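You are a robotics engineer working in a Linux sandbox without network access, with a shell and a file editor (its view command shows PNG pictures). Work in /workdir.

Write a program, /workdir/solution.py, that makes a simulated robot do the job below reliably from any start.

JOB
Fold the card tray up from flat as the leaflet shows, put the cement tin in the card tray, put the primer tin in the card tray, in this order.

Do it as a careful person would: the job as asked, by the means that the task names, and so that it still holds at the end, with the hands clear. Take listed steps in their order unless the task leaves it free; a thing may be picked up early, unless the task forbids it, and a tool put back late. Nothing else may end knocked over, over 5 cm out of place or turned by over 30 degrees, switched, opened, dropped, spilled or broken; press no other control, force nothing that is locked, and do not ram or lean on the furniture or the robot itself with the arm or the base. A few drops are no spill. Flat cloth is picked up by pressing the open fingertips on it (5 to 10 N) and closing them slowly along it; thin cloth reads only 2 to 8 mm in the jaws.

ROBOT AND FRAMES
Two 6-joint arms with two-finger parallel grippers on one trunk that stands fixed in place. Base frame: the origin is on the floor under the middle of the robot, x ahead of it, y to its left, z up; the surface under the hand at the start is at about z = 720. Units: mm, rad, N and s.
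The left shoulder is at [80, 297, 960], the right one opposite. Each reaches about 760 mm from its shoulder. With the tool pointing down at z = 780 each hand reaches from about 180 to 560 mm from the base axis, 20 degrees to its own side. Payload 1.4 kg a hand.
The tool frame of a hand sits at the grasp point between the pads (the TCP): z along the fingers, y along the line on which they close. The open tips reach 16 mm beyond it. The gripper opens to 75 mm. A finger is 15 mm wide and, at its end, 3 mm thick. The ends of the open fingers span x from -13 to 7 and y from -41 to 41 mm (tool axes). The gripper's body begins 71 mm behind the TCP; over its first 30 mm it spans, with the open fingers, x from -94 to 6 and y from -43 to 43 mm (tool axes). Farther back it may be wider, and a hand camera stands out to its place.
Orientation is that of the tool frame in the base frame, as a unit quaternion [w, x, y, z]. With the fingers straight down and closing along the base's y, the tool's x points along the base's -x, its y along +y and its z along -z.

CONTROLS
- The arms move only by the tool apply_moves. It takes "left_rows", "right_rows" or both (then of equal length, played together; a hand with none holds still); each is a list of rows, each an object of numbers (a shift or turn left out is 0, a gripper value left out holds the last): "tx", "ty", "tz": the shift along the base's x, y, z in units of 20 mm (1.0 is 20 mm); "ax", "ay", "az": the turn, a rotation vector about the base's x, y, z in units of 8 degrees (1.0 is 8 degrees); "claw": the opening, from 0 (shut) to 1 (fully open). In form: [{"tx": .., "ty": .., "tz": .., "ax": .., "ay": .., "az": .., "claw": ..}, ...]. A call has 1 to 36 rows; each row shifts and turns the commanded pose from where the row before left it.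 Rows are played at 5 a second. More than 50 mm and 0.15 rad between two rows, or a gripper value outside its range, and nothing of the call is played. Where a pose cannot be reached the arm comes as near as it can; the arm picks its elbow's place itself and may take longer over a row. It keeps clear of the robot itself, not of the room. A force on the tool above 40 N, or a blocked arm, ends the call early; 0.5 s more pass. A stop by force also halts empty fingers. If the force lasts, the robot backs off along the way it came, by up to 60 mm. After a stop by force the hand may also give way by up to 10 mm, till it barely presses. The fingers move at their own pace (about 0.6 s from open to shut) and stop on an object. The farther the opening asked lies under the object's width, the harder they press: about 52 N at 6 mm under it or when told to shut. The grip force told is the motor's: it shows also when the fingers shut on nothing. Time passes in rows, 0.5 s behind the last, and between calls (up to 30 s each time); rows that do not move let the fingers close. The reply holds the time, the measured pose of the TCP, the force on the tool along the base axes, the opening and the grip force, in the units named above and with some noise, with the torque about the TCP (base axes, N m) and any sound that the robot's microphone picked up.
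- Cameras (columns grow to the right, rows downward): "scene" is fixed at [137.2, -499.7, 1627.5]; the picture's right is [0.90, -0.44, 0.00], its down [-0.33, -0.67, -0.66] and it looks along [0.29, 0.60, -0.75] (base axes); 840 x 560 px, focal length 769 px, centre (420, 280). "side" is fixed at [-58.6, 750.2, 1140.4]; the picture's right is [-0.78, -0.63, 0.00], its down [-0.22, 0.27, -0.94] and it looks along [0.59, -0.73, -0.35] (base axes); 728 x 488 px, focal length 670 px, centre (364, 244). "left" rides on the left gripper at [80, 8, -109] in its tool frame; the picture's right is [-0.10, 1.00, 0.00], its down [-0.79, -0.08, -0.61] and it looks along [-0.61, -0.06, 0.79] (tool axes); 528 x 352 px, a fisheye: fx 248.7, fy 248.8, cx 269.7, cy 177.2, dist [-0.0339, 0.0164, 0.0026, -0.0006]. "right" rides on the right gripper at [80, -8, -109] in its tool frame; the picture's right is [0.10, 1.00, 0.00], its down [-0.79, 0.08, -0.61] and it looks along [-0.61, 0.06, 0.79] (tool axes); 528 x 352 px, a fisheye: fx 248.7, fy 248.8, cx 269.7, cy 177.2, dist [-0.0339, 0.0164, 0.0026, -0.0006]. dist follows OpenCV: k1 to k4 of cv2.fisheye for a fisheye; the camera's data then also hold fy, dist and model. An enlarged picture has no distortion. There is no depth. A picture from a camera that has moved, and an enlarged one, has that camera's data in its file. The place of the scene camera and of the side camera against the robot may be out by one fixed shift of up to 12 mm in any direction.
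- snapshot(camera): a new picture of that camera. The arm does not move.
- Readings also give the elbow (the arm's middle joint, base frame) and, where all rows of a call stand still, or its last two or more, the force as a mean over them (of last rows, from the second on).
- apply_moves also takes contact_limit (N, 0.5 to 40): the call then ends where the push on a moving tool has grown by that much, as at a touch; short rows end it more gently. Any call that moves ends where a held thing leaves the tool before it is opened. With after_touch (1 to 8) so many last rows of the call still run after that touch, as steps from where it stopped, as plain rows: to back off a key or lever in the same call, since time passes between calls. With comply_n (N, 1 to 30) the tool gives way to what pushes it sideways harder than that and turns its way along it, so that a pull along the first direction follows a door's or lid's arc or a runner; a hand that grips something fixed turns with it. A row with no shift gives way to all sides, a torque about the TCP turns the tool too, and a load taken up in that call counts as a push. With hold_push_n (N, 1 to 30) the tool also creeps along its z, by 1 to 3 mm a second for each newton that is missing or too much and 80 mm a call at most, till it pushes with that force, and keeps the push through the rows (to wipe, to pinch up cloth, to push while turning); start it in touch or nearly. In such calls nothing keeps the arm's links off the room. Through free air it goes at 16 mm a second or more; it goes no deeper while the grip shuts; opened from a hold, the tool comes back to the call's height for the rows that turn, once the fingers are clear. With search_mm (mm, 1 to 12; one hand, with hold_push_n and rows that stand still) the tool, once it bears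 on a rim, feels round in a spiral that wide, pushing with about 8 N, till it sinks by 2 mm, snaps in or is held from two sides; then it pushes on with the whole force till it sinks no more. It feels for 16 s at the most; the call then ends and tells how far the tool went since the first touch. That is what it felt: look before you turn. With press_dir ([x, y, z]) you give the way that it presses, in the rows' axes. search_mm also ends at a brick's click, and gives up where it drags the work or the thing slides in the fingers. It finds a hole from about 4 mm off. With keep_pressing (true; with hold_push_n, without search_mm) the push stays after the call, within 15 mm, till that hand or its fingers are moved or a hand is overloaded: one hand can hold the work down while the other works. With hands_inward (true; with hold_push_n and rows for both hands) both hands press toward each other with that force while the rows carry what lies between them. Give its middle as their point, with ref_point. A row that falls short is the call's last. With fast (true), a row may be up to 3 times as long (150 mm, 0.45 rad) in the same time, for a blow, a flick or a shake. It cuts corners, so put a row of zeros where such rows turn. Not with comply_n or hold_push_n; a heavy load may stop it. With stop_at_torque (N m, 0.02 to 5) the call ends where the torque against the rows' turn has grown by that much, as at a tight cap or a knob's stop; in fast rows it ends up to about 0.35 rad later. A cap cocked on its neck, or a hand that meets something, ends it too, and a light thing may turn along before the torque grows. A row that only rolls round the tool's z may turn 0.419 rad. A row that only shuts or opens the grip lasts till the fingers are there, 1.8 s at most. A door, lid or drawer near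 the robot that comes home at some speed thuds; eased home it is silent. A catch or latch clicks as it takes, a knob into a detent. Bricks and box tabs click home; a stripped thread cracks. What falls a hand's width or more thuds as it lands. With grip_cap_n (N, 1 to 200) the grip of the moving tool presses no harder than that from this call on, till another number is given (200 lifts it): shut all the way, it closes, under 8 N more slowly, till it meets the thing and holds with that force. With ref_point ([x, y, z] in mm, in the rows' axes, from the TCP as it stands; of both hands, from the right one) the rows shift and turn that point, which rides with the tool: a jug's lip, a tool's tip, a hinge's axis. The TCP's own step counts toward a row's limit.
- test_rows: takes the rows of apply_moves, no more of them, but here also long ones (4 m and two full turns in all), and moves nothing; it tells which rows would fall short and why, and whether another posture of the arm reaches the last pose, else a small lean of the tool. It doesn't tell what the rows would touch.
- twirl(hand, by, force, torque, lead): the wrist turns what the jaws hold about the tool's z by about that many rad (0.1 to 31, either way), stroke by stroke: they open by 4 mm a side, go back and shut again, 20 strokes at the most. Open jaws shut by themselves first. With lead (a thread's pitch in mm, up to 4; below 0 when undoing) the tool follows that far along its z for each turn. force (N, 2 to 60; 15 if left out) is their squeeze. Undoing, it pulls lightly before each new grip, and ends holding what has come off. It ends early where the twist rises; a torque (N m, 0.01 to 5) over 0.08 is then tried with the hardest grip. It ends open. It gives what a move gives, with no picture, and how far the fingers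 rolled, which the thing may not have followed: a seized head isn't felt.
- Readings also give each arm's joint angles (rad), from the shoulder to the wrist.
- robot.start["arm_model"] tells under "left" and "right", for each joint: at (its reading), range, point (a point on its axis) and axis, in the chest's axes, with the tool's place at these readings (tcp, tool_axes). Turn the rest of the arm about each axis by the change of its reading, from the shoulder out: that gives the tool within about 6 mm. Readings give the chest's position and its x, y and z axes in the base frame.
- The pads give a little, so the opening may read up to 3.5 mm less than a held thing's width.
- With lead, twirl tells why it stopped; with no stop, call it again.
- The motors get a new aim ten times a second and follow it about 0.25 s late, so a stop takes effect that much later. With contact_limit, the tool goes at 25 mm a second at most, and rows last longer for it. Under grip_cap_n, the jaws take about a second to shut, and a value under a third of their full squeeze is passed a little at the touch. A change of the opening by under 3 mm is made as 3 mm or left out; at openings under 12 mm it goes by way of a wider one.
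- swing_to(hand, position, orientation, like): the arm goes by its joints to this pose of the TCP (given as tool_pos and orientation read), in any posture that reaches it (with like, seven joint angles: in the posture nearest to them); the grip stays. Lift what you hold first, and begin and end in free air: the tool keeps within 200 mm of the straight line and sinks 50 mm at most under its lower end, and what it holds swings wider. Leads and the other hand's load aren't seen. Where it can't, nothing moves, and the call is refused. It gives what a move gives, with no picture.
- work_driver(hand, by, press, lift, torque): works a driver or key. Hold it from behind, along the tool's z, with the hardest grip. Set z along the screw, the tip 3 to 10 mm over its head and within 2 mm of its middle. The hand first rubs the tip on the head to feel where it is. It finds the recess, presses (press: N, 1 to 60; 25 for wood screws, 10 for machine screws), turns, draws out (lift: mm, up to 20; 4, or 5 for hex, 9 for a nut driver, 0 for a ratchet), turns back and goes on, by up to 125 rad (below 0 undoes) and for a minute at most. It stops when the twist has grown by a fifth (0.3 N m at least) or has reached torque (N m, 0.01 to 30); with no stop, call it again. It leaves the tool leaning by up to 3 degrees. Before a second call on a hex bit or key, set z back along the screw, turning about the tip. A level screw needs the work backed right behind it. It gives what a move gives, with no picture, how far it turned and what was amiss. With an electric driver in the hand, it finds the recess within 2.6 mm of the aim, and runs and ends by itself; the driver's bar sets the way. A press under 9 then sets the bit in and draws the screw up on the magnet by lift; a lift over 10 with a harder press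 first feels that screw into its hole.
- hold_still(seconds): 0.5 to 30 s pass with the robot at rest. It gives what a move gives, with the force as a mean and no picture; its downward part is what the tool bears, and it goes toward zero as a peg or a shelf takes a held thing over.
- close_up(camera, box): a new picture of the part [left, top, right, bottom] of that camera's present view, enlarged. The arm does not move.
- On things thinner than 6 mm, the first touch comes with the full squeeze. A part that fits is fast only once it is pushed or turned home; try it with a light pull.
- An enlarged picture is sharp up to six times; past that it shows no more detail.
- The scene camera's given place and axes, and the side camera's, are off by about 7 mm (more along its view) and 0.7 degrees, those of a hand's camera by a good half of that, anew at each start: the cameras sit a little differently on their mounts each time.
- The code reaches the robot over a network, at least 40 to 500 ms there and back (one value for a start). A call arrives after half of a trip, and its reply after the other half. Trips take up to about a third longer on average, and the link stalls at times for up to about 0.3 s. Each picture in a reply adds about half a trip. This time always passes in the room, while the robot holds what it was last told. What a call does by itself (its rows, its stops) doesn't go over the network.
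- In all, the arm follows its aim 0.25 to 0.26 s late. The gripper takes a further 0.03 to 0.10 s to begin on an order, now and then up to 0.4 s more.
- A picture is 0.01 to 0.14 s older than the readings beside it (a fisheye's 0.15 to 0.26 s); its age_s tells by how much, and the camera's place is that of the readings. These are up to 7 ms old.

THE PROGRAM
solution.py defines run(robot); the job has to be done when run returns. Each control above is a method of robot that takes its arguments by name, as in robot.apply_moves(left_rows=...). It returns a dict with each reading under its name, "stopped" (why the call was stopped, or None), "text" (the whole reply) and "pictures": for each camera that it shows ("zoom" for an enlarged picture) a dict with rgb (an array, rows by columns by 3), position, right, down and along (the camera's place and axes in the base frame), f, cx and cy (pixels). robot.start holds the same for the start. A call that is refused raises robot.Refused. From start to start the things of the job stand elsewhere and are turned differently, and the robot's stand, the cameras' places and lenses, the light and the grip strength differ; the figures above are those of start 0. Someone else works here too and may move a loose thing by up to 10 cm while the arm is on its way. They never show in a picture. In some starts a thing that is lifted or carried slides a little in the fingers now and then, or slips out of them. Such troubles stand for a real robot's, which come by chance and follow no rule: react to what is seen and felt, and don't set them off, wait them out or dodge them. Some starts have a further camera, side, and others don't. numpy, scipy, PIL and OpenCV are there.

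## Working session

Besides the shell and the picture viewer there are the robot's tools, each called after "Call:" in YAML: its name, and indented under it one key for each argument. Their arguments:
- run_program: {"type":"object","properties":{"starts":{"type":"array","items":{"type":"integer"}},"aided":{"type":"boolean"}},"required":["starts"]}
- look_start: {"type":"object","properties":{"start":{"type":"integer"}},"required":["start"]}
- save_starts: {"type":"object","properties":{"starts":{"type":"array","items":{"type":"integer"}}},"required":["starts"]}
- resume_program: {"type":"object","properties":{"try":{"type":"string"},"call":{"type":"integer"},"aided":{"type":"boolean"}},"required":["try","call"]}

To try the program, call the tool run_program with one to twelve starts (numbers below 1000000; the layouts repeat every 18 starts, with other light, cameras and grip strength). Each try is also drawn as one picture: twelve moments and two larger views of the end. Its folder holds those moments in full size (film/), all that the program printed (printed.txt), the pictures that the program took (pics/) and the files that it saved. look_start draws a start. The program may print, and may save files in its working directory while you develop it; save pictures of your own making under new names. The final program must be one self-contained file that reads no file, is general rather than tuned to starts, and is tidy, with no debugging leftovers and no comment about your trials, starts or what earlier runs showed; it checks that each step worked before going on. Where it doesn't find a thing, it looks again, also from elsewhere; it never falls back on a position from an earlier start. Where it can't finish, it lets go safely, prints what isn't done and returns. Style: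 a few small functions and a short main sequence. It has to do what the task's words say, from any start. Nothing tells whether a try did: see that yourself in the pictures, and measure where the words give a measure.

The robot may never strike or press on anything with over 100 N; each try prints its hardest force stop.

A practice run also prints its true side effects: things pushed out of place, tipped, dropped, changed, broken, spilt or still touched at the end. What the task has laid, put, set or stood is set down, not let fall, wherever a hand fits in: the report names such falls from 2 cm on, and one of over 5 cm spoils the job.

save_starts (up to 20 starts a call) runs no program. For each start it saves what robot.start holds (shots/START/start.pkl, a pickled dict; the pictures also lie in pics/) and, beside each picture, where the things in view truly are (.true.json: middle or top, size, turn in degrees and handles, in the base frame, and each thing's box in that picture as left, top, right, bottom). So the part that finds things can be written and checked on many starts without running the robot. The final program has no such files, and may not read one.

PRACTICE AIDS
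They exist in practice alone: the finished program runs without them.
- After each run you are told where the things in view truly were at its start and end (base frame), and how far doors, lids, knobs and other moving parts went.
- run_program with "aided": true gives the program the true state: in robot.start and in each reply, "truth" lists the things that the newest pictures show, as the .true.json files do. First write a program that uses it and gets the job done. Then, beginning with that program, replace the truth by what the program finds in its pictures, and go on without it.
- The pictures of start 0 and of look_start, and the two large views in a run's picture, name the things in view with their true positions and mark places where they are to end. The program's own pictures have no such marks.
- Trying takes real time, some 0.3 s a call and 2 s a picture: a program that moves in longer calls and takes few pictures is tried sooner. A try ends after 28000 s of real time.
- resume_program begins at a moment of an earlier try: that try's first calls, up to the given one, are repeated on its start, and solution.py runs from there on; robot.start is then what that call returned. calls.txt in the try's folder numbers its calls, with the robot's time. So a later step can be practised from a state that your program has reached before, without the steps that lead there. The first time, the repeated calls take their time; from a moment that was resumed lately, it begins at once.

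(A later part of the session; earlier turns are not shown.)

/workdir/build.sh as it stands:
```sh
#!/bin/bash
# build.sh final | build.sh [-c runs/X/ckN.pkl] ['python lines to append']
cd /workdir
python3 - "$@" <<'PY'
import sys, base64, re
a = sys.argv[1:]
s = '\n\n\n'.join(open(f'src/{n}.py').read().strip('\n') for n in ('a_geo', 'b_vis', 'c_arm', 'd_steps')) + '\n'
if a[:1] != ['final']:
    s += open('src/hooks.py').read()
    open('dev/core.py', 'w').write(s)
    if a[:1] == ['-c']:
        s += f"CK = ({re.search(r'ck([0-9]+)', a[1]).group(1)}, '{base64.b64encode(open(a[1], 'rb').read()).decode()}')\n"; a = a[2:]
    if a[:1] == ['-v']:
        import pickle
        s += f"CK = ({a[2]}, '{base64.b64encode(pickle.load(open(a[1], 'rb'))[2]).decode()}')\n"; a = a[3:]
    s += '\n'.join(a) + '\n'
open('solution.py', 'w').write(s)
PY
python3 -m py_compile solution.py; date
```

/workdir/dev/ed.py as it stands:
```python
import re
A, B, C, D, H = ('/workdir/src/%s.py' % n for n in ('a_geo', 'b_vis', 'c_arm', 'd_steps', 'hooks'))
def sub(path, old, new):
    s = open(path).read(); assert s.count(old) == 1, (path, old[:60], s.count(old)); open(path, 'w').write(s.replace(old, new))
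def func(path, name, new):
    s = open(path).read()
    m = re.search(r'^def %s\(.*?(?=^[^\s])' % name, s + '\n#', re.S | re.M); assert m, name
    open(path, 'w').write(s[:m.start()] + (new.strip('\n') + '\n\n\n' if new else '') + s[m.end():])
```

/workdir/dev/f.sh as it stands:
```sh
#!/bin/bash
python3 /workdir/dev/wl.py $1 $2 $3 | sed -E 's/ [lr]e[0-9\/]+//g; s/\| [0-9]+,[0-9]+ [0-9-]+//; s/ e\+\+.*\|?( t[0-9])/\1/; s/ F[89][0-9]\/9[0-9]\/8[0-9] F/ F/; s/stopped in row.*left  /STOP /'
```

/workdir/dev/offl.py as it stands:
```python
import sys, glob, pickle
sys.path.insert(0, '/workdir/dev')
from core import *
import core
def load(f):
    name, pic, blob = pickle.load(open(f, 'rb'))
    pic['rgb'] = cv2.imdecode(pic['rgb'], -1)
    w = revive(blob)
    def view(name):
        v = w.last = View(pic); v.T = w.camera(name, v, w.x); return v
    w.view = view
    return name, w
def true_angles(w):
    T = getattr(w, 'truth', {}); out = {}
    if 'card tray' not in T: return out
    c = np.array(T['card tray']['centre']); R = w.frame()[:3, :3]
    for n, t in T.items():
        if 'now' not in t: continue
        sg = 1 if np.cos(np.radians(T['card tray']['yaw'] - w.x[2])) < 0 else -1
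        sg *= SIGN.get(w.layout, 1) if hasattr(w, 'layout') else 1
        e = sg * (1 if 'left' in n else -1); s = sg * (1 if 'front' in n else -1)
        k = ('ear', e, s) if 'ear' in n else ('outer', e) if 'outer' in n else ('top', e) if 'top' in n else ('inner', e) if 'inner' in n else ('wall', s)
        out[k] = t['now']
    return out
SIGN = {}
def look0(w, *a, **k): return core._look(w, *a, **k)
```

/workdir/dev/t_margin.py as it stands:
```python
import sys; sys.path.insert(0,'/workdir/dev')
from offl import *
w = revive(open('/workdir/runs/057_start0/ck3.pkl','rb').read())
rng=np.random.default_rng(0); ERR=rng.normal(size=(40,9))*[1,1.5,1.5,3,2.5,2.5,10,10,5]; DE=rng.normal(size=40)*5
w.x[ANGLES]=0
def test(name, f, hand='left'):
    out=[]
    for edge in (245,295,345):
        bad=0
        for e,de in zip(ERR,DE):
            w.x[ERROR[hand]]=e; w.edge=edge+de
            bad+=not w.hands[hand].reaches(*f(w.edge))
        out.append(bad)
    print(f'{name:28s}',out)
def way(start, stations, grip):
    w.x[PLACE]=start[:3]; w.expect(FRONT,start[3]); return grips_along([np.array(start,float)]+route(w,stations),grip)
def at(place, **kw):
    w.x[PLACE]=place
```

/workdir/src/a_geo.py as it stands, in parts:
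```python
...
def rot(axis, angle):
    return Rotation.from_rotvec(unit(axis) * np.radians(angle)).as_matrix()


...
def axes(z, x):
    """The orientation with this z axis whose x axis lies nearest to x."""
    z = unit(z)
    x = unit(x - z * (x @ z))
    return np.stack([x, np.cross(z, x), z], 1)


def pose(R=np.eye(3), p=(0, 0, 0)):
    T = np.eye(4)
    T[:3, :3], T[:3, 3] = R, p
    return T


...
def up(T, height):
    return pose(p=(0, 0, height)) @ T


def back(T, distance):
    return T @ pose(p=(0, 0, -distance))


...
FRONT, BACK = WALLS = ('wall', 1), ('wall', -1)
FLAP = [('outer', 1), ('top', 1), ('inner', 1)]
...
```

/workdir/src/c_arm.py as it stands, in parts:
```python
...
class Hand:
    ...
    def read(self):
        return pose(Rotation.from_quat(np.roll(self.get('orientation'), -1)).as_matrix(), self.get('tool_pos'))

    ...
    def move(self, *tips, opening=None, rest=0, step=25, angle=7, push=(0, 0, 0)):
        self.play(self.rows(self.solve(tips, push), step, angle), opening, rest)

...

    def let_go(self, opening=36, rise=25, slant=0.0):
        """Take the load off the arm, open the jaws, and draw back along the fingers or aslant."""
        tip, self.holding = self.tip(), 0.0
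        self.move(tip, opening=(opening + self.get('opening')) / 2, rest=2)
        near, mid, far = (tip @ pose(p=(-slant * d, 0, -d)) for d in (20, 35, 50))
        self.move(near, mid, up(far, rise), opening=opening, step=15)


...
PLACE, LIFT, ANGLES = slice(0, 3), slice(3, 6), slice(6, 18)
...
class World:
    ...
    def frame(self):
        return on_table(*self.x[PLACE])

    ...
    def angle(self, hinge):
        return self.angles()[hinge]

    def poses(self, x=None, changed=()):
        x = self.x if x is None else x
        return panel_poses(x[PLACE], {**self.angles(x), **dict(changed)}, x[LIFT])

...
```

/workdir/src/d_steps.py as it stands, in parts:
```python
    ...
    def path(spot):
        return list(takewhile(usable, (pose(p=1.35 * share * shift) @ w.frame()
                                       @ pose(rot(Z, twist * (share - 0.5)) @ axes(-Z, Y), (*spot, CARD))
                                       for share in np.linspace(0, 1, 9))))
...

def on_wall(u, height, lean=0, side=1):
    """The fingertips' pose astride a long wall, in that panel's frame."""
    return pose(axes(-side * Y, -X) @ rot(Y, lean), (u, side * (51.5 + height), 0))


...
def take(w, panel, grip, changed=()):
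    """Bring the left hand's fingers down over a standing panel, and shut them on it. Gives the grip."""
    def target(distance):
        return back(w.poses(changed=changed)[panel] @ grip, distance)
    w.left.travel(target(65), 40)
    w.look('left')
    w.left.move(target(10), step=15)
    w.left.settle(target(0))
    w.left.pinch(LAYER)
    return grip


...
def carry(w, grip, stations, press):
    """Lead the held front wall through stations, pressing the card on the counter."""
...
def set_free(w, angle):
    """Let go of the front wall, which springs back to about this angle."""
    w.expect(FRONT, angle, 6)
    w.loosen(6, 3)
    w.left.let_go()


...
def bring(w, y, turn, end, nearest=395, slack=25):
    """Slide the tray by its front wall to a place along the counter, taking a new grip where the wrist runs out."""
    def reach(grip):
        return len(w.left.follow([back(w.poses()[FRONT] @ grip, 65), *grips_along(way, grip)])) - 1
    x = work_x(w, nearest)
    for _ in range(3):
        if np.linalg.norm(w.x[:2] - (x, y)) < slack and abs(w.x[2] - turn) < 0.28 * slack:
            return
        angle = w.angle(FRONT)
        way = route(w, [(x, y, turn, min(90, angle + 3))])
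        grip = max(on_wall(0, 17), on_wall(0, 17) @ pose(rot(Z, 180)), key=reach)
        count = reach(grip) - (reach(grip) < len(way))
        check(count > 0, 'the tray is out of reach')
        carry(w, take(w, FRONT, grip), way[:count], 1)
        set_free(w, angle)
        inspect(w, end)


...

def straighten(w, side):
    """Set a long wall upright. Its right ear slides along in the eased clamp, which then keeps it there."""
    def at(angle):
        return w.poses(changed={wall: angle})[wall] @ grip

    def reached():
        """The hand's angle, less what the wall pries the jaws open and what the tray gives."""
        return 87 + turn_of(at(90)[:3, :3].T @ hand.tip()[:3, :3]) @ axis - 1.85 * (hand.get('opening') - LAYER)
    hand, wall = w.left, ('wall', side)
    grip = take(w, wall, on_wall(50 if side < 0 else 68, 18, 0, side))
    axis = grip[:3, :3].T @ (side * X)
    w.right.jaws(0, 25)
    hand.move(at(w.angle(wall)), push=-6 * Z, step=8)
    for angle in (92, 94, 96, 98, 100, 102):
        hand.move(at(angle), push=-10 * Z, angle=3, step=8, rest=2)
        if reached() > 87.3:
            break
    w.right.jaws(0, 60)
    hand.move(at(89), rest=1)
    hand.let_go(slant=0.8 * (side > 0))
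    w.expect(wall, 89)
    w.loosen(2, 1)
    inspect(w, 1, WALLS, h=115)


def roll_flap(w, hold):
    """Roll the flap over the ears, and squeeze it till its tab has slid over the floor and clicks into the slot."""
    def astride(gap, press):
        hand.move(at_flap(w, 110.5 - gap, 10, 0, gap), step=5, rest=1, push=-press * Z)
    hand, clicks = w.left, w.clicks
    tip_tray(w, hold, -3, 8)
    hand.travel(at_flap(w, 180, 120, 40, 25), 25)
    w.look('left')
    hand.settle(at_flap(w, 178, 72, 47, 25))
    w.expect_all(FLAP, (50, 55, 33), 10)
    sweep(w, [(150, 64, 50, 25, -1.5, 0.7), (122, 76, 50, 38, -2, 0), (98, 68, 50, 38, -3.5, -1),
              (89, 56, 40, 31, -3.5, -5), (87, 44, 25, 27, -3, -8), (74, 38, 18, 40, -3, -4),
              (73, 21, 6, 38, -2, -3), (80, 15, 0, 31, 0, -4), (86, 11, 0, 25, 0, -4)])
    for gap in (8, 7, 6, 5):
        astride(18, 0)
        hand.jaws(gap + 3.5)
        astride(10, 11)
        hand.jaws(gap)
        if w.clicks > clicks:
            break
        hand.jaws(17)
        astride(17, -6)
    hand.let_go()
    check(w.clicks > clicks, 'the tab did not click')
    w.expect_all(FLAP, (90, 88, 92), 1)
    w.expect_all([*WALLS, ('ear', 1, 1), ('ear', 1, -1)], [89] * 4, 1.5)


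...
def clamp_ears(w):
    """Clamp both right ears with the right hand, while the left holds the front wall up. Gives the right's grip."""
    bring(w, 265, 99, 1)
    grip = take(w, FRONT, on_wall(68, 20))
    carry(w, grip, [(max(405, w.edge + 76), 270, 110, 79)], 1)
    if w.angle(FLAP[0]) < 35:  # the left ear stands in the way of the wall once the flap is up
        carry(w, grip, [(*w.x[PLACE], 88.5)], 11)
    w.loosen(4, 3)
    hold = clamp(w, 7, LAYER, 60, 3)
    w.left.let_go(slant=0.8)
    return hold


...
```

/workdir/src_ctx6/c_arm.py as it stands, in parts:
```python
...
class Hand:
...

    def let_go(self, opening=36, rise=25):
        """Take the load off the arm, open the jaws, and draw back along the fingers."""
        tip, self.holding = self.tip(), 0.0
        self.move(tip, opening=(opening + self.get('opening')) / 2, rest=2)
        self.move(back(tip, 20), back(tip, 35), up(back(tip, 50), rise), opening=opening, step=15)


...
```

```bash
cd /workdir; python3 - <<'E'
import sys; sys.path.insert(0,'dev')
from ed import *
sub(D, '''def on_wall(u, height, lean=0, side=1):
    """The fingertips' pose astride a long wall, in that panel's frame."""
    return pose(axes(-side * Y, -X) @ rot(Y, lean), (u, side * (51.5 + height), 0))
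''', '''def on_wall(u, height, lean=0, side=1, camera=-1):
    """The fingertips' pose astride a long wall, in that panel's frame, with the camera toward this end."""
    return pose(axes(-side * Y, camera * X) @ rot(Y, lean), (u, side * (51.5 + height), 0))
''')
sub(D, "max(on_wall(0, 17), on_wall(0, 17) @ pose(rot(Z, 180)), key=reach)", "max(on_wall(0, 17), on_wall(0, 17, camera=1), key=reach)")
sub(D, "on_wall(50 if side < 0 else 68, 18, 0, side))", "on_wall(74, 18, 0, side, camera=1))")
sub(D, "    hand.let_go(slant=0.8 * (side > 0))\n", "    hand.let_go()\n")
sub(D, '''    grip = take(w, FRONT, on_wall(68, 20))
    carry(w, grip, [(max(405, w.edge + 76), 270, 110, 79)], 1)
    if w.angle(FLAP[0]) < 35:  # the left ear stands in the way of the wall once the flap is up
        carry(w, grip, [(*w.x[PLACE], 88.5)], 11)
''', '''    grip = take(w, FRONT, on_wall(74, 20, camera=1))
    carry(w, grip, [(max(405, w.edge + 76), 270, 110, 79)], 1)
    carry(w, grip, [(*w.x[PLACE], 88.5)], 11)
''')
sub(D, "    w.left.let_go(slant=0.8)\n", "    w.left.let_go()\n")
sub(C, '''    def let_go(self, opening=36, rise=25, slant=0.0):
        """Take the load off the arm, open the jaws, and draw back along the fingers or aslant."""''', '''    def let_go(self, opening=36, rise=25):
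        """Take the load off the arm, open the jaws, and draw back along the fingers."""''')
sub(C, '''        near, mid, far = (tip @ pose(p=(-slant * d, 0, -d)) for d in (20, 35, 50))
        self.move(near, mid, up(far, rise), opening=opening, step=15)''', '''        self.move(back(tip, 20), back(tip, 35), up(back(tip, 50), rise), opening=opening, step=15)''')
E
./build.sh -v runs/057_start2/v314.pkl 4 'AGAIN=True; ONCE=True; LAST=4; WATCH=("close_first_end",)'
cat > /tmp/t1.py <<'E'
exec(open('/workdir/dev/t_margin.py').read())
for dx,dy,dt in ((0,0,0),(12,10,-5),(12,10,5),(12,-10,5),(-12,-10,-5),(-12,10,5)):
  print('---',dx,dy,dt)
  def P(): w.x[:3]=max(405,w.edge+76)+dx,270+dy,110+dt
  def A(e): P(); return [back(w.poses(changed={BACK:a})[BACK]@on_wall(74,18,0,-1,1),d) for a,d in ((74,65),(74,0),(102,0),(90,60))]
  test('A',A)
  def B(e): P(); return [back(w.poses(changed={FRONT:a})[FRONT]@on_wall(74,18,0,1,1),d) for a,d in ((64,65),(64,0),(102,0),(90,60))]
  test('B',B)
E
python3 /tmp/t1.py
```

```text
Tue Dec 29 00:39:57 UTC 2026
--- 0 0 0
A                            [0, 0, 3]
B                            [0, 0, 0]
--- 12 10 -5
A                            [4, 4, 18]
B                            [0, 0, 0]
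--- 12 10 5
A                            [1, 1, 7]
B                            [0, 0, 0]
--- 12 -10 5
A                            [0, 0, 6]
B                            [0, 0, 0]
--- -12 -10 -5
A                            [0, 0, 1]
B                            [0, 0, 0]
--- -12 10 5
A                            [0, 0, 1]
B                            [0, 0, 0]
```

```bash
cd /workdir && cat > /tmp/t1.py <<'E'
exec(open('/workdir/dev/t_margin.py').read())
for dx,dy,dt in ((0,0,0),(12,10,-5),(12,10,5),(-12,-10,5)):
  print('---',dx,dy,dt)
  def P(): w.x[:3]=max(405,w.edge+76)+dx,270+dy,110+dt
  for u,l,dd in ((68,-12,65),(62,-20,65),(62,-20,55)):
    def A(e): P(); return [back(w.poses(changed={BACK:a})[BACK]@on_wall(u,18,l,-1,1),d) for a,d in ((74,dd),(74,0),(102,0),(90,60))]
    test(f'A {u} {l} {dd}',A)
E
python3 /tmp/t1.py
```

```text
--- 0 0 0
A 68 -12 65                  [0, 0, 1]
A 62 -20 65                  [0, 0, 0]
A 62 -20 55                  [0, 0, 0]
--- 12 10 -5
A 68 -12 65                  [2, 2, 16]
A 62 -20 65                  [2, 2, 14]
A 62 -20 55                  [0, 0, 5]
--- 12 10 5
A 68 -12 65                  [0, 0, 1]
A 62 -20 65                  [0, 0, 0]
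A 62 -20 55                  [0, 0, 0]
--- -12 -10 5
A 68 -12 65                  [0, 0, 0]
A 62 -20 65                  [0, 0, 0]
A 62 -20 55                  [0, 0, 0]
```

```bash
cd /workdir && python3 - <<'E'
import sys; sys.path.insert(0,'dev')
from ed import *
sub(D, "on_wall(74, 18, 0, side, camera=1))", "beside_flap(side))")
sub(D, "take(w, FRONT, on_wall(74, 20, camera=1))", "take(w, FRONT, beside_flap(1))")
sub(D, "target(65), 40)", "target(60), 40)")
sub(D, "@ grip, 65), *grips_along", "@ grip, 60), *grips_along")
sub(D, "def straighten(w, side):", '''def beside_flap(side):
    """A grip on a long wall in which the left hand keeps off both the raised flap and the right hand."""
    return on_wall(65, 18, -18, side, camera=1)


def straighten(w, side):''')
E
./build.sh -v runs/057_start2/v314.pkl 4 'AGAIN=True; ONCE=True; LAST=4; WATCH=("close_first_end",)'
cat > /tmp/t1.py <<'E'
exec(open('/workdir/dev/t_margin.py').read())
for dx,dy,dt in ((0,0,0),(12,10,-5),(-12,-10,5),(-12,10,5),(-15,0,-11)):
  def P(): w.x[:3]=max(405,w.edge+76)+dx,270+dy,110+dt
  def B(e): P(); return [back(w.poses(changed={FRONT:a})[FRONT]@beside_flap(1),d) for a,d in ((64,60),(64,0),(102,0),(90,60))]
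  test(f'B {dx} {dy} {dt}',B)
E
python3 /tmp/t1.py
```

```text
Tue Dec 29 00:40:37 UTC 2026
B 0 0 0                      [1, 1, 0]
B 12 10 -5                   [0, 0, 0]
B -12 -10 5                  [6, 6, 2]
B -12 10 5                   [7, 7, 2]
B -15 0 -11                  [0, 0, 0]
```

Call:
resume_program:
  try: "057_start2"
  call: 314
  aided: true

```text
start 2: the program ran to its end; ended at 644 s after 208 calls; force stops 0; side effects: sales tray is still touched; sales tray left front ear is still touched; sales tray left back ear is still touched; picture: runs/060_start2/film.png
truly, at the start (base frame, mm): card tray middle [470.0, 183.0, 721.0], turned -90.0 degrees; cement tin middle [418.0, -167.0, 764.0], turned -148.0 degrees; card tray inside top [474.0, 183.0, 723.0], turned -90.0 degrees; primer tin middle [472.0, -251.0, 764.0], turned -148.0 degrees; card tray left front ear middle [396.0, 310.0, 721.0], turned to 0.0 degrees (shut 90.0, open 0.0); blue t-shirt middle [513.0, -506.0, 765.0], its own corners (two of the hem, then the upper outer ends) [[613.0, -550.0, 722.0], [580.0, -531.0, 721.0], [610.0, -466.0, 750.0], [610.0, -481.0, 724.0]], the middle of its top edge [455.0, -484.0, 798.0], 12% lying open; card tray left inner wall middle [470.0, 369.0, 721.0], turned to -0.0 degrees (shut 90.0, open 0.0); card tray left wall top middle [470.0, 343.0, 721.0], turned to -0.0 degrees (shut 90.0, open 0.0); card tray left outer wall middle [470.0, 315.0, 721.0], turned to 0.0 degrees (shut 90.0, open 0.0); tin board middle [445.0, -209.0, 724.0], turned -148.0 degrees; card tray front wall middle [395.0, 183.0, 721.0], turned to -0.0 degrees (shut 90.0, open 0.0); card tray left back ear middle [544.0, 310.0, 721.0],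 turned to 0.0 degrees (shut 90.0, open 0.0)
truly, at the end (base frame, mm): card tray middle [406.0, 267.0, 721.0], turned 111.0 degrees; cement tin middle [418.0, -167.0, 764.0], turned -148.0 degrees; card tray inside top [402.0, 265.0, 723.0], turned 111.0 degrees; primer tin middle [472.0, -251.0, 764.0], turned -148.0 degrees; card tray left back ear middle [416.0, 158.0, 745.0], turned to 91.1 degrees (shut 90.0, open 0.0); card tray left front ear middle [471.0, 180.0, 744.0], turned to 91.0 degrees (shut 90.0, open 0.0); card tray left outer wall middle [454.0, 143.0, 722.0], turned to 0.2 degrees (shut 90.0, open 0.0); card tray right inner wall middle [365.0, 375.0, 774.0], turned to 67.7 degrees (shut 90.0, open 0.0); card tray left wall top middle [464.0, 118.0, 722.0], turned to 0.2 degrees (shut 90.0, open 0.0); card tray right wall top middle [357.0, 395.0, 763.0], turned to 40.7 degrees (shut 90.0, open 0.0); card tray right back ear middle [340.0, 356.0, 745.0], turned to 85.0 degrees (shut 90.0, open 0.0); card tray left inner wall middle [473.0, 93.0, 722.0], turned to 0.2 degrees (shut 90.0, open 0.0); card tray right outer wall middle [362.0, 382.0, 741.0], turned to 51.8 degrees (shut 90.0, open 0.0); card tray right front ear middle [396.0, 377.0, 744.0], turned to 85.9 degrees (shut 90.0, open 0.0); card tray back wall middle [357.0, 248.0, 746.0], turned to 88.3 degrees (shut 90.0, open 0.0); card tray front wall middle [455.0, 285.0, 746.0], turned to 89.4 degrees (shut 90.0, open 0.0)
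truly, parts that move: card tray left front ear turns from 90 (shut) to 0 (open) degrees: 0 at the start, 0 to 91 on the way, 91 at the end; card tray left inner wall turns from 90 (shut) to 0 (open) degrees: -0 at the start, -0 to 0.2 on the way, 0.2 at the end; card tray left wall top turns from 90 (shut) to 0 (open) degrees: -0 at the start, -0 to 0.2 on the way, 0.2 at the end; card tray left outer wall turns from 90 (shut) to 0 (open) degrees: 0 at the start, 0 to 0.6 on the way, 0.2 at the end; card tray front wall turns from 90 (shut) to 0 (open) degrees: -0 at the start, -0 to 89.9 on the way, 89.4 at the end; card tray left back ear turns from 90 (shut) to 0 (open) degrees: 0 at the start, 0 to 91.1 on the way, 91.1 at the end; card tray back wall turns from 90 (shut) to 0 (open) degrees: 65.5 at the start, 64.7 to 89 on the way, 88.3 at the end; card tray right back ear turns from 90 (shut) to 0 (open) degrees: 80.7 at the start, 80.7 to 90 on the way, 85 at the end
the tab did not click
close_first_end FAILED call 522 644s
```

```bash
cd /workdir && dev/f.sh 060_start2 352 522 | cut -c1-120 | grep -v " r -10[0-9],-[0-9]*,[0-9][0-9] "
```

```text
352 l 64,60,17 F0,1,1 o40.0g0  t0 w74/65 F51/40/66
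354 l 65,58,17 F-2,0,0 o40.0g0  t0 w74/65 F51/40/66
356 l 65,57,17 F0,0,0 o2.1g56  t0 w74/64 F51/40/66
358 l 56,53,21 F-1,0,1 o2.1g56  t2 w74/75 F51/40/66
360 l 66,58,18 F-2,0,9 o2.1g56  t0 w74/88 F50/40/66
362 r -107,-9,107 F3,4,0 o45.3g0  t0 w74/88 F50/40/66
364 LOOK r 0.98 0.3 [407. 271.9 110.1] w+=88 w-=74 t0 w74/88 F50/40/66
367 LOOK r 0.99 0.2 [407.3 272.2 110. ] w+=88 w-=74 t0 w74/88 F50/40/66
370 LOOK r 0.96 0.2 [407.2 272. 110.1] w+=88 w-=74 t0 w74/88 F50/40/66
371 r -105,-9,9 F-2,-2,1 o45.3g0  t0 w74/88 F50/40/66
373 r -106,-11,9 F0,1,0 o45.3g0  t0 w74/88 F50/40/66
375 r -107,-9,6 F1,0,4 o45.3g0  t0 w74/88 F50/40/66
377 r -105,-9,6 F-2,-2,4 o2.1g56  t0 w74/88 F50/40/66
379 l 64,54,17 F0,1,0 o19.1g0  t0 w74/88 F50/40/66
381 l 79,54,88 F0,-1,-2 o36.1g0  t0 w74/88 F50/40/66
383 l 129,-1,115 F0,0,0 o75.0g0  t0 w74/88 F50/40/66
385 LOOK l 0.93 0.6 [407.2 272.1 110.3] w+=88 w-=75 t0 w74/88 F50/40/66
386 l 85,-74,75 F-2,0,0 o40.0g0  t0 w74/88 F50/40/66
388 LOOK l 0.93 0.2 [407.4 272.4 110.3] w+=88 w-=75 t0 w74/88 F50/40/66
389 l 68,-63,29 F6,1,-2 o40.0g0  t0 w74/88 F50/40/66
391 l 67,-61,22 F0,-1,1 o40.0g0  t0 w74/88 F50/40/66
393 l 65,-56,17 F2,2,0 o40.0g0  t0 w74/88 F50/40/66
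395 l 65,-55,17 F-1,0,1 o2.1g56  t0 w74/88 F50/40/66
397 r -104,-9,6 F0,1,4 o2.3g25  t0 w74/88 F50/40/66
399 l 65,-56,17 F5,1,5 o2.1g56  t0 w74/88 F50/40/66
401 l 67,-48,18 F4,3,10 o2.8g56  t0 w87/66 F50/40/66
403 l 67,-47,17 F4,3,10 o2.8g56  t0 w89/66 F50/40/66
405 r -104,-8,5 F-2,-2,2 o2.1g56  t0 w89/66 F50/40/66
407 l 65,-51,17 F-3,0,1 o2.3g56  t0 w89/65 F50/40/66
409 l 65,-51,16 F-2,0,0 o19.1g0  t0 w89/65 F50/40/66
411 l 78,-48,84 F1,-1,-2 o36.1g0  t0 w89/65 F50/40/66
413 l 127,2,112 F1,0,-1 o75.0g0  t0 w89/65 F50/40/66
415 LOOK l 0.89 0.6 [409.3 269.5 110.6] w+=65 w-=90 t0 w89/65 F50/40/66
416 l 83,85,66 F2,1,0 o40.0g0  t0 w89/65 F50/40/66
418 LOOK l 0.71 0.2 [409.4 269.7 110.5] w+=64 w-=90 t0 w89/65 F50/40/66
419 l 66,68,23 F-1,0,2 o40.0g0  t0 w89/65 F50/40/66
421 l 63,65,13 F0,1,1 o40.0g0  t0 w89/65 F50/40/66
423 l 64,58,18 F0,0,0 o40.0g0  t0 w89/65 F50/40/66
425 l 64,59,17 F1,0,0 o2.1g56  t0 w89/64 F50/40/66
427 r -100,-8,6 F1,2,3 o2.3g24  t0 w89/64 F50/40/66
429 l 66,60,16 F3,-1,2 o2.1g56  t0 w89/64 F50/40/66
431 l 65,52,19 F-3,-1,7 o2.3g56  t1 w89/88 F49/40/66
433 r -100,-9,6 F0,2,3 o2.3g56  t1 w89/89 F49/40/66
435 l 64,52,18 F3,0,-3 o2.1g56  t1 w89/88 F49/40/66
437 l 65,52,19 F0,-1,-1 o19.1g0  t0 w89/88 F49/40/66
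439 l 79,51,90 F-1,0,-2 o36.1g0  t0 w89/88 F49/40/66
441 l 129,-2,118 F-1,0,0 o75.0g0  t0 w89/88 F49/40/66
443 LOOK l 0.90 0.6 [410. 269. 110.3] w+=88 w-=88 t0 w89/88 F49/40/66
444 r -99,-8,5 F-2,-2,8 o2.3g56  t1 w89/88 F49/40/66
446 l 189,9,114 F-1,-2,0 o25.1g0  t1 w89/88 F49/40/66
448 LOOK l 0.72 0.2 [409.4 268.8 110.1] w+=89 w-=88 t1 w89/88 F49/40/66
449 l 185,9,66 F-1,-2,0 o25.1g0  t1 w89/88 F49/40/66
451 l 187,9,62 F-1,-1,0 o25.1g0  t1 w89/88 F49/40/66
453 l 154,10,58 F2,3,-2 o25.1g0  t1 w89/88 F49/40/66
455 l 133,11,59 F1,1,0 o38.2g0  t1 w89/88 F49/40/66
457 l 107,7,60 F0,2,1 o38.2g0  t0 w89/88 F83/40/66
459 l 106,12,34 F1,2,0 o31.3g0  t0 w89/88 F79/48/78
461 l 103,13,27 F-1,0,1 o26.9g0  t0 w89/88 F84/51/90
463 l 95,12,30 F0,2,-2 o40.2g1  t0 w89/88 F87/45/76
465 l 94,11,25 F0,3,0 o36.3g1  t0 w89/88 F90/49/82
467 l 98,10,18 F1,2,1 o31.3g1  t0 w89/88 F87/55/92
469 l 100,9,13 F-1,0,2 o25.1g1  t0 w89/88 F87/59/99
471 l 102,9,10 F1,0,1 o25.1g1  t0 w89/88 F88/59/100
473 l 106,10,9 F-5,1,3 o8.5g40  t0 w89/88 F90/64/115
475 l 107,9,1 F1,0,6 o11.7g0  t0 w89/88 F89/65/111
477 l 107,9,1 F0,0,6 o9.0g18  t0 w89/88 F90/66/113
479 l 109,9,1 F2,0,6 o16.8g0  t0 w89/88 F90/65/112
481 l 103,9,13 F0,1,-2 o17.0g1  t0 w89/88 F89/61/107
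483 l 103,9,11 F0,0,2 o17.0g0  t0 w89/88 F89/61/107
485 l 104,8,10 F1,-1,0 o13.1g1  t0 w89/88 F89/64/109
487 l 107,9,1 F0,-1,6 o11.0g4  t0 w89/88 F90/65/112
489 l 107,8,2 F2,0,5 o8.7g26  t0 w89/88 F90/66/113
491 l 108,9,1 F0,0,6 o16.8g0  t0 w89/88 F89/65/111
493 l 102,10,13 F-1,0,-2 o16.8g1  t0 w89/88 F89/61/107
495 l 102,10,12 F-1,0,2 o16.8g1  t0 w89/88 F89/61/107
497 l 105,9,11 F4,-1,-1 o12.4g3  t0 w89/88 F89/64/110
499 l 106,9,7 F0,-1,8 o9.2g7  t0 w89/88 F90/65/113
501 l 106,9,7 F0,0,9 o8.5g35  t0 w89/88 F90/66/113
503 l 105,8,1 F0,0,7 o17.7g1  t0 w89/88 F89/63/109
505 l 103,8,12 F3,0,-4 o15.2g1  t0 w89/88 F88/61/106
507 l 103,8,12 F-1,1,2 o15.4g2  t0 w89/88 F89/62/108
509 l 105,7,12 F0,1,3 o8.7g24  t0 w89/88 F90/65/114
511 l 106,7,12 F0,0,12 o8.7g24  t0 w89/88 F90/66/113
513 l 106,7,12 F0,0,13 o8.5g39  t0 w89/88 F90/66/113
515 l 106,8,1 F1,0,6 o17.5g0  t0 w89/88 F89/64/109
517 l 102,8,14 F-1,-1,-2 o17.9g1  t0 w89/88 F89/61/106
519 l 100,6,14 F0,-2,0 o26.9g1  t0 w89/88 F87/58/98
521 l 102,7,85 F0,-1,-1 o36.1g0  t0 w89/88 F51/40/67
DONE close_first_end False call 522 644s [406 267 721] 111.0 t0 bw=88 fw=89 lbe=91 lfe=91 rbe=85 rfe=85 riw=67
```

```bash
cd /workdir; for r in 053_start0 053_start9 055_start9 056_start9 057_start0 057_start1 057_start2 057_start4 057_start5; do dev/f.sh $r 0 999 | grep -E "^[0-9]+ l .* o(3[01]|2[67])\.[0-9]g" | grep -E " l [0-9]+,[0-9-]+,([345][0-9]|2[5-9]) " | grep -E "F(89|90)/([4-9][0-9])/([0-9]|[1-4][0-9])$" | sed -E "s/^/$r /; s/ o[0-9.]+g[0-9]+//" | paste - - ; done
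```

```text
056_start9 273 l 99,11,45 F1,2,3  t0 w89/89 F90/63/7	056_start9 275 l 98,11,34 F0,1,4  t0 w89/89 F90/99/10
056_start9 404 l 100,11,45 F1,2,4  t0 w89/89 F90/69/7	056_start9 406 l 100,10,34 F1,1,4  t0 w89/89 F90/99/13
057_start0 246 l 99,9,46 F1,3,4  t0 w89/88 F90/60/7	057_start0 248 l 98,9,36 F2,0,5  t0 w89/88 F90/99/9
057_start1 274 l 98,11,46 F-2,0,4  t2 w84/88 F90/58/6	057_start1 276 l 97,11,37 F0,1,5  t2 w84/88 F90/95/10
057_start2 235 l 100,11,44 F0,2,3  t0 w92/88 F90/63/7	057_start2 237 l 100,11,41 F0,3,7  t0 w92/88 F90/71/29
057_start4 355 l 99,11,45 F0,2,3  t0 w90/88 F90/64/7	057_start4 357 l 96,11,34 F2,2,2  t0 w90/88 F90/99/10
057_start5 263 l 98,10,45 F-2,1,4  t0 w89/89 F90/59/6	057_start5 265 l 98,9,35 F0,0,5  t0 w89/89 F90/99/10
```

```bash
cd /workdir && wc -l src/*.py && cat build.sh
```

```text
  149 src/a_geo.py
  223 src/b_vis.py
  282 src/c_arm.py
  575 src/d_steps.py
   86 src/hooks.py
 1315 total
#!/bin/bash
# build.sh final | build.sh [-c runs/X/ckN.pkl] ['python lines to append']
cd /workdir
python3 - "$@" <<'PY'
import sys, base64, re
a = sys.argv[1:]
s = '\n\n\n'.join(open(f'src/{n}.py').read().strip('\n') for n in ('a_geo', 'b_vis', 'c_arm', 'd_steps')) + '\n'
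if a[:1] != ['final']:
    s += open('src/hooks.py').read()
    open('dev/core.py', 'w').write(s)
    if a[:1] == ['-c']:
        s += f"CK = ({re.search(r'ck([0-9]+)', a[1]).group(1)}, '{base64.b64encode(open(a[1], 'rb').read()).decode()}')\n"; a = a[2:]
    if a[:1] == ['-v']:
        import pickle
        s += f"CK = ({a[2]}, '{base64.b64encode(pickle.load(open(a[1], 'rb'))[2]).decode()}')\n"; a = a[3:]
    s += '\n'.join(a) + '\n'
open('solution.py', 'w').write(s)
PY
python3 -m py_compile solution.py; date
```

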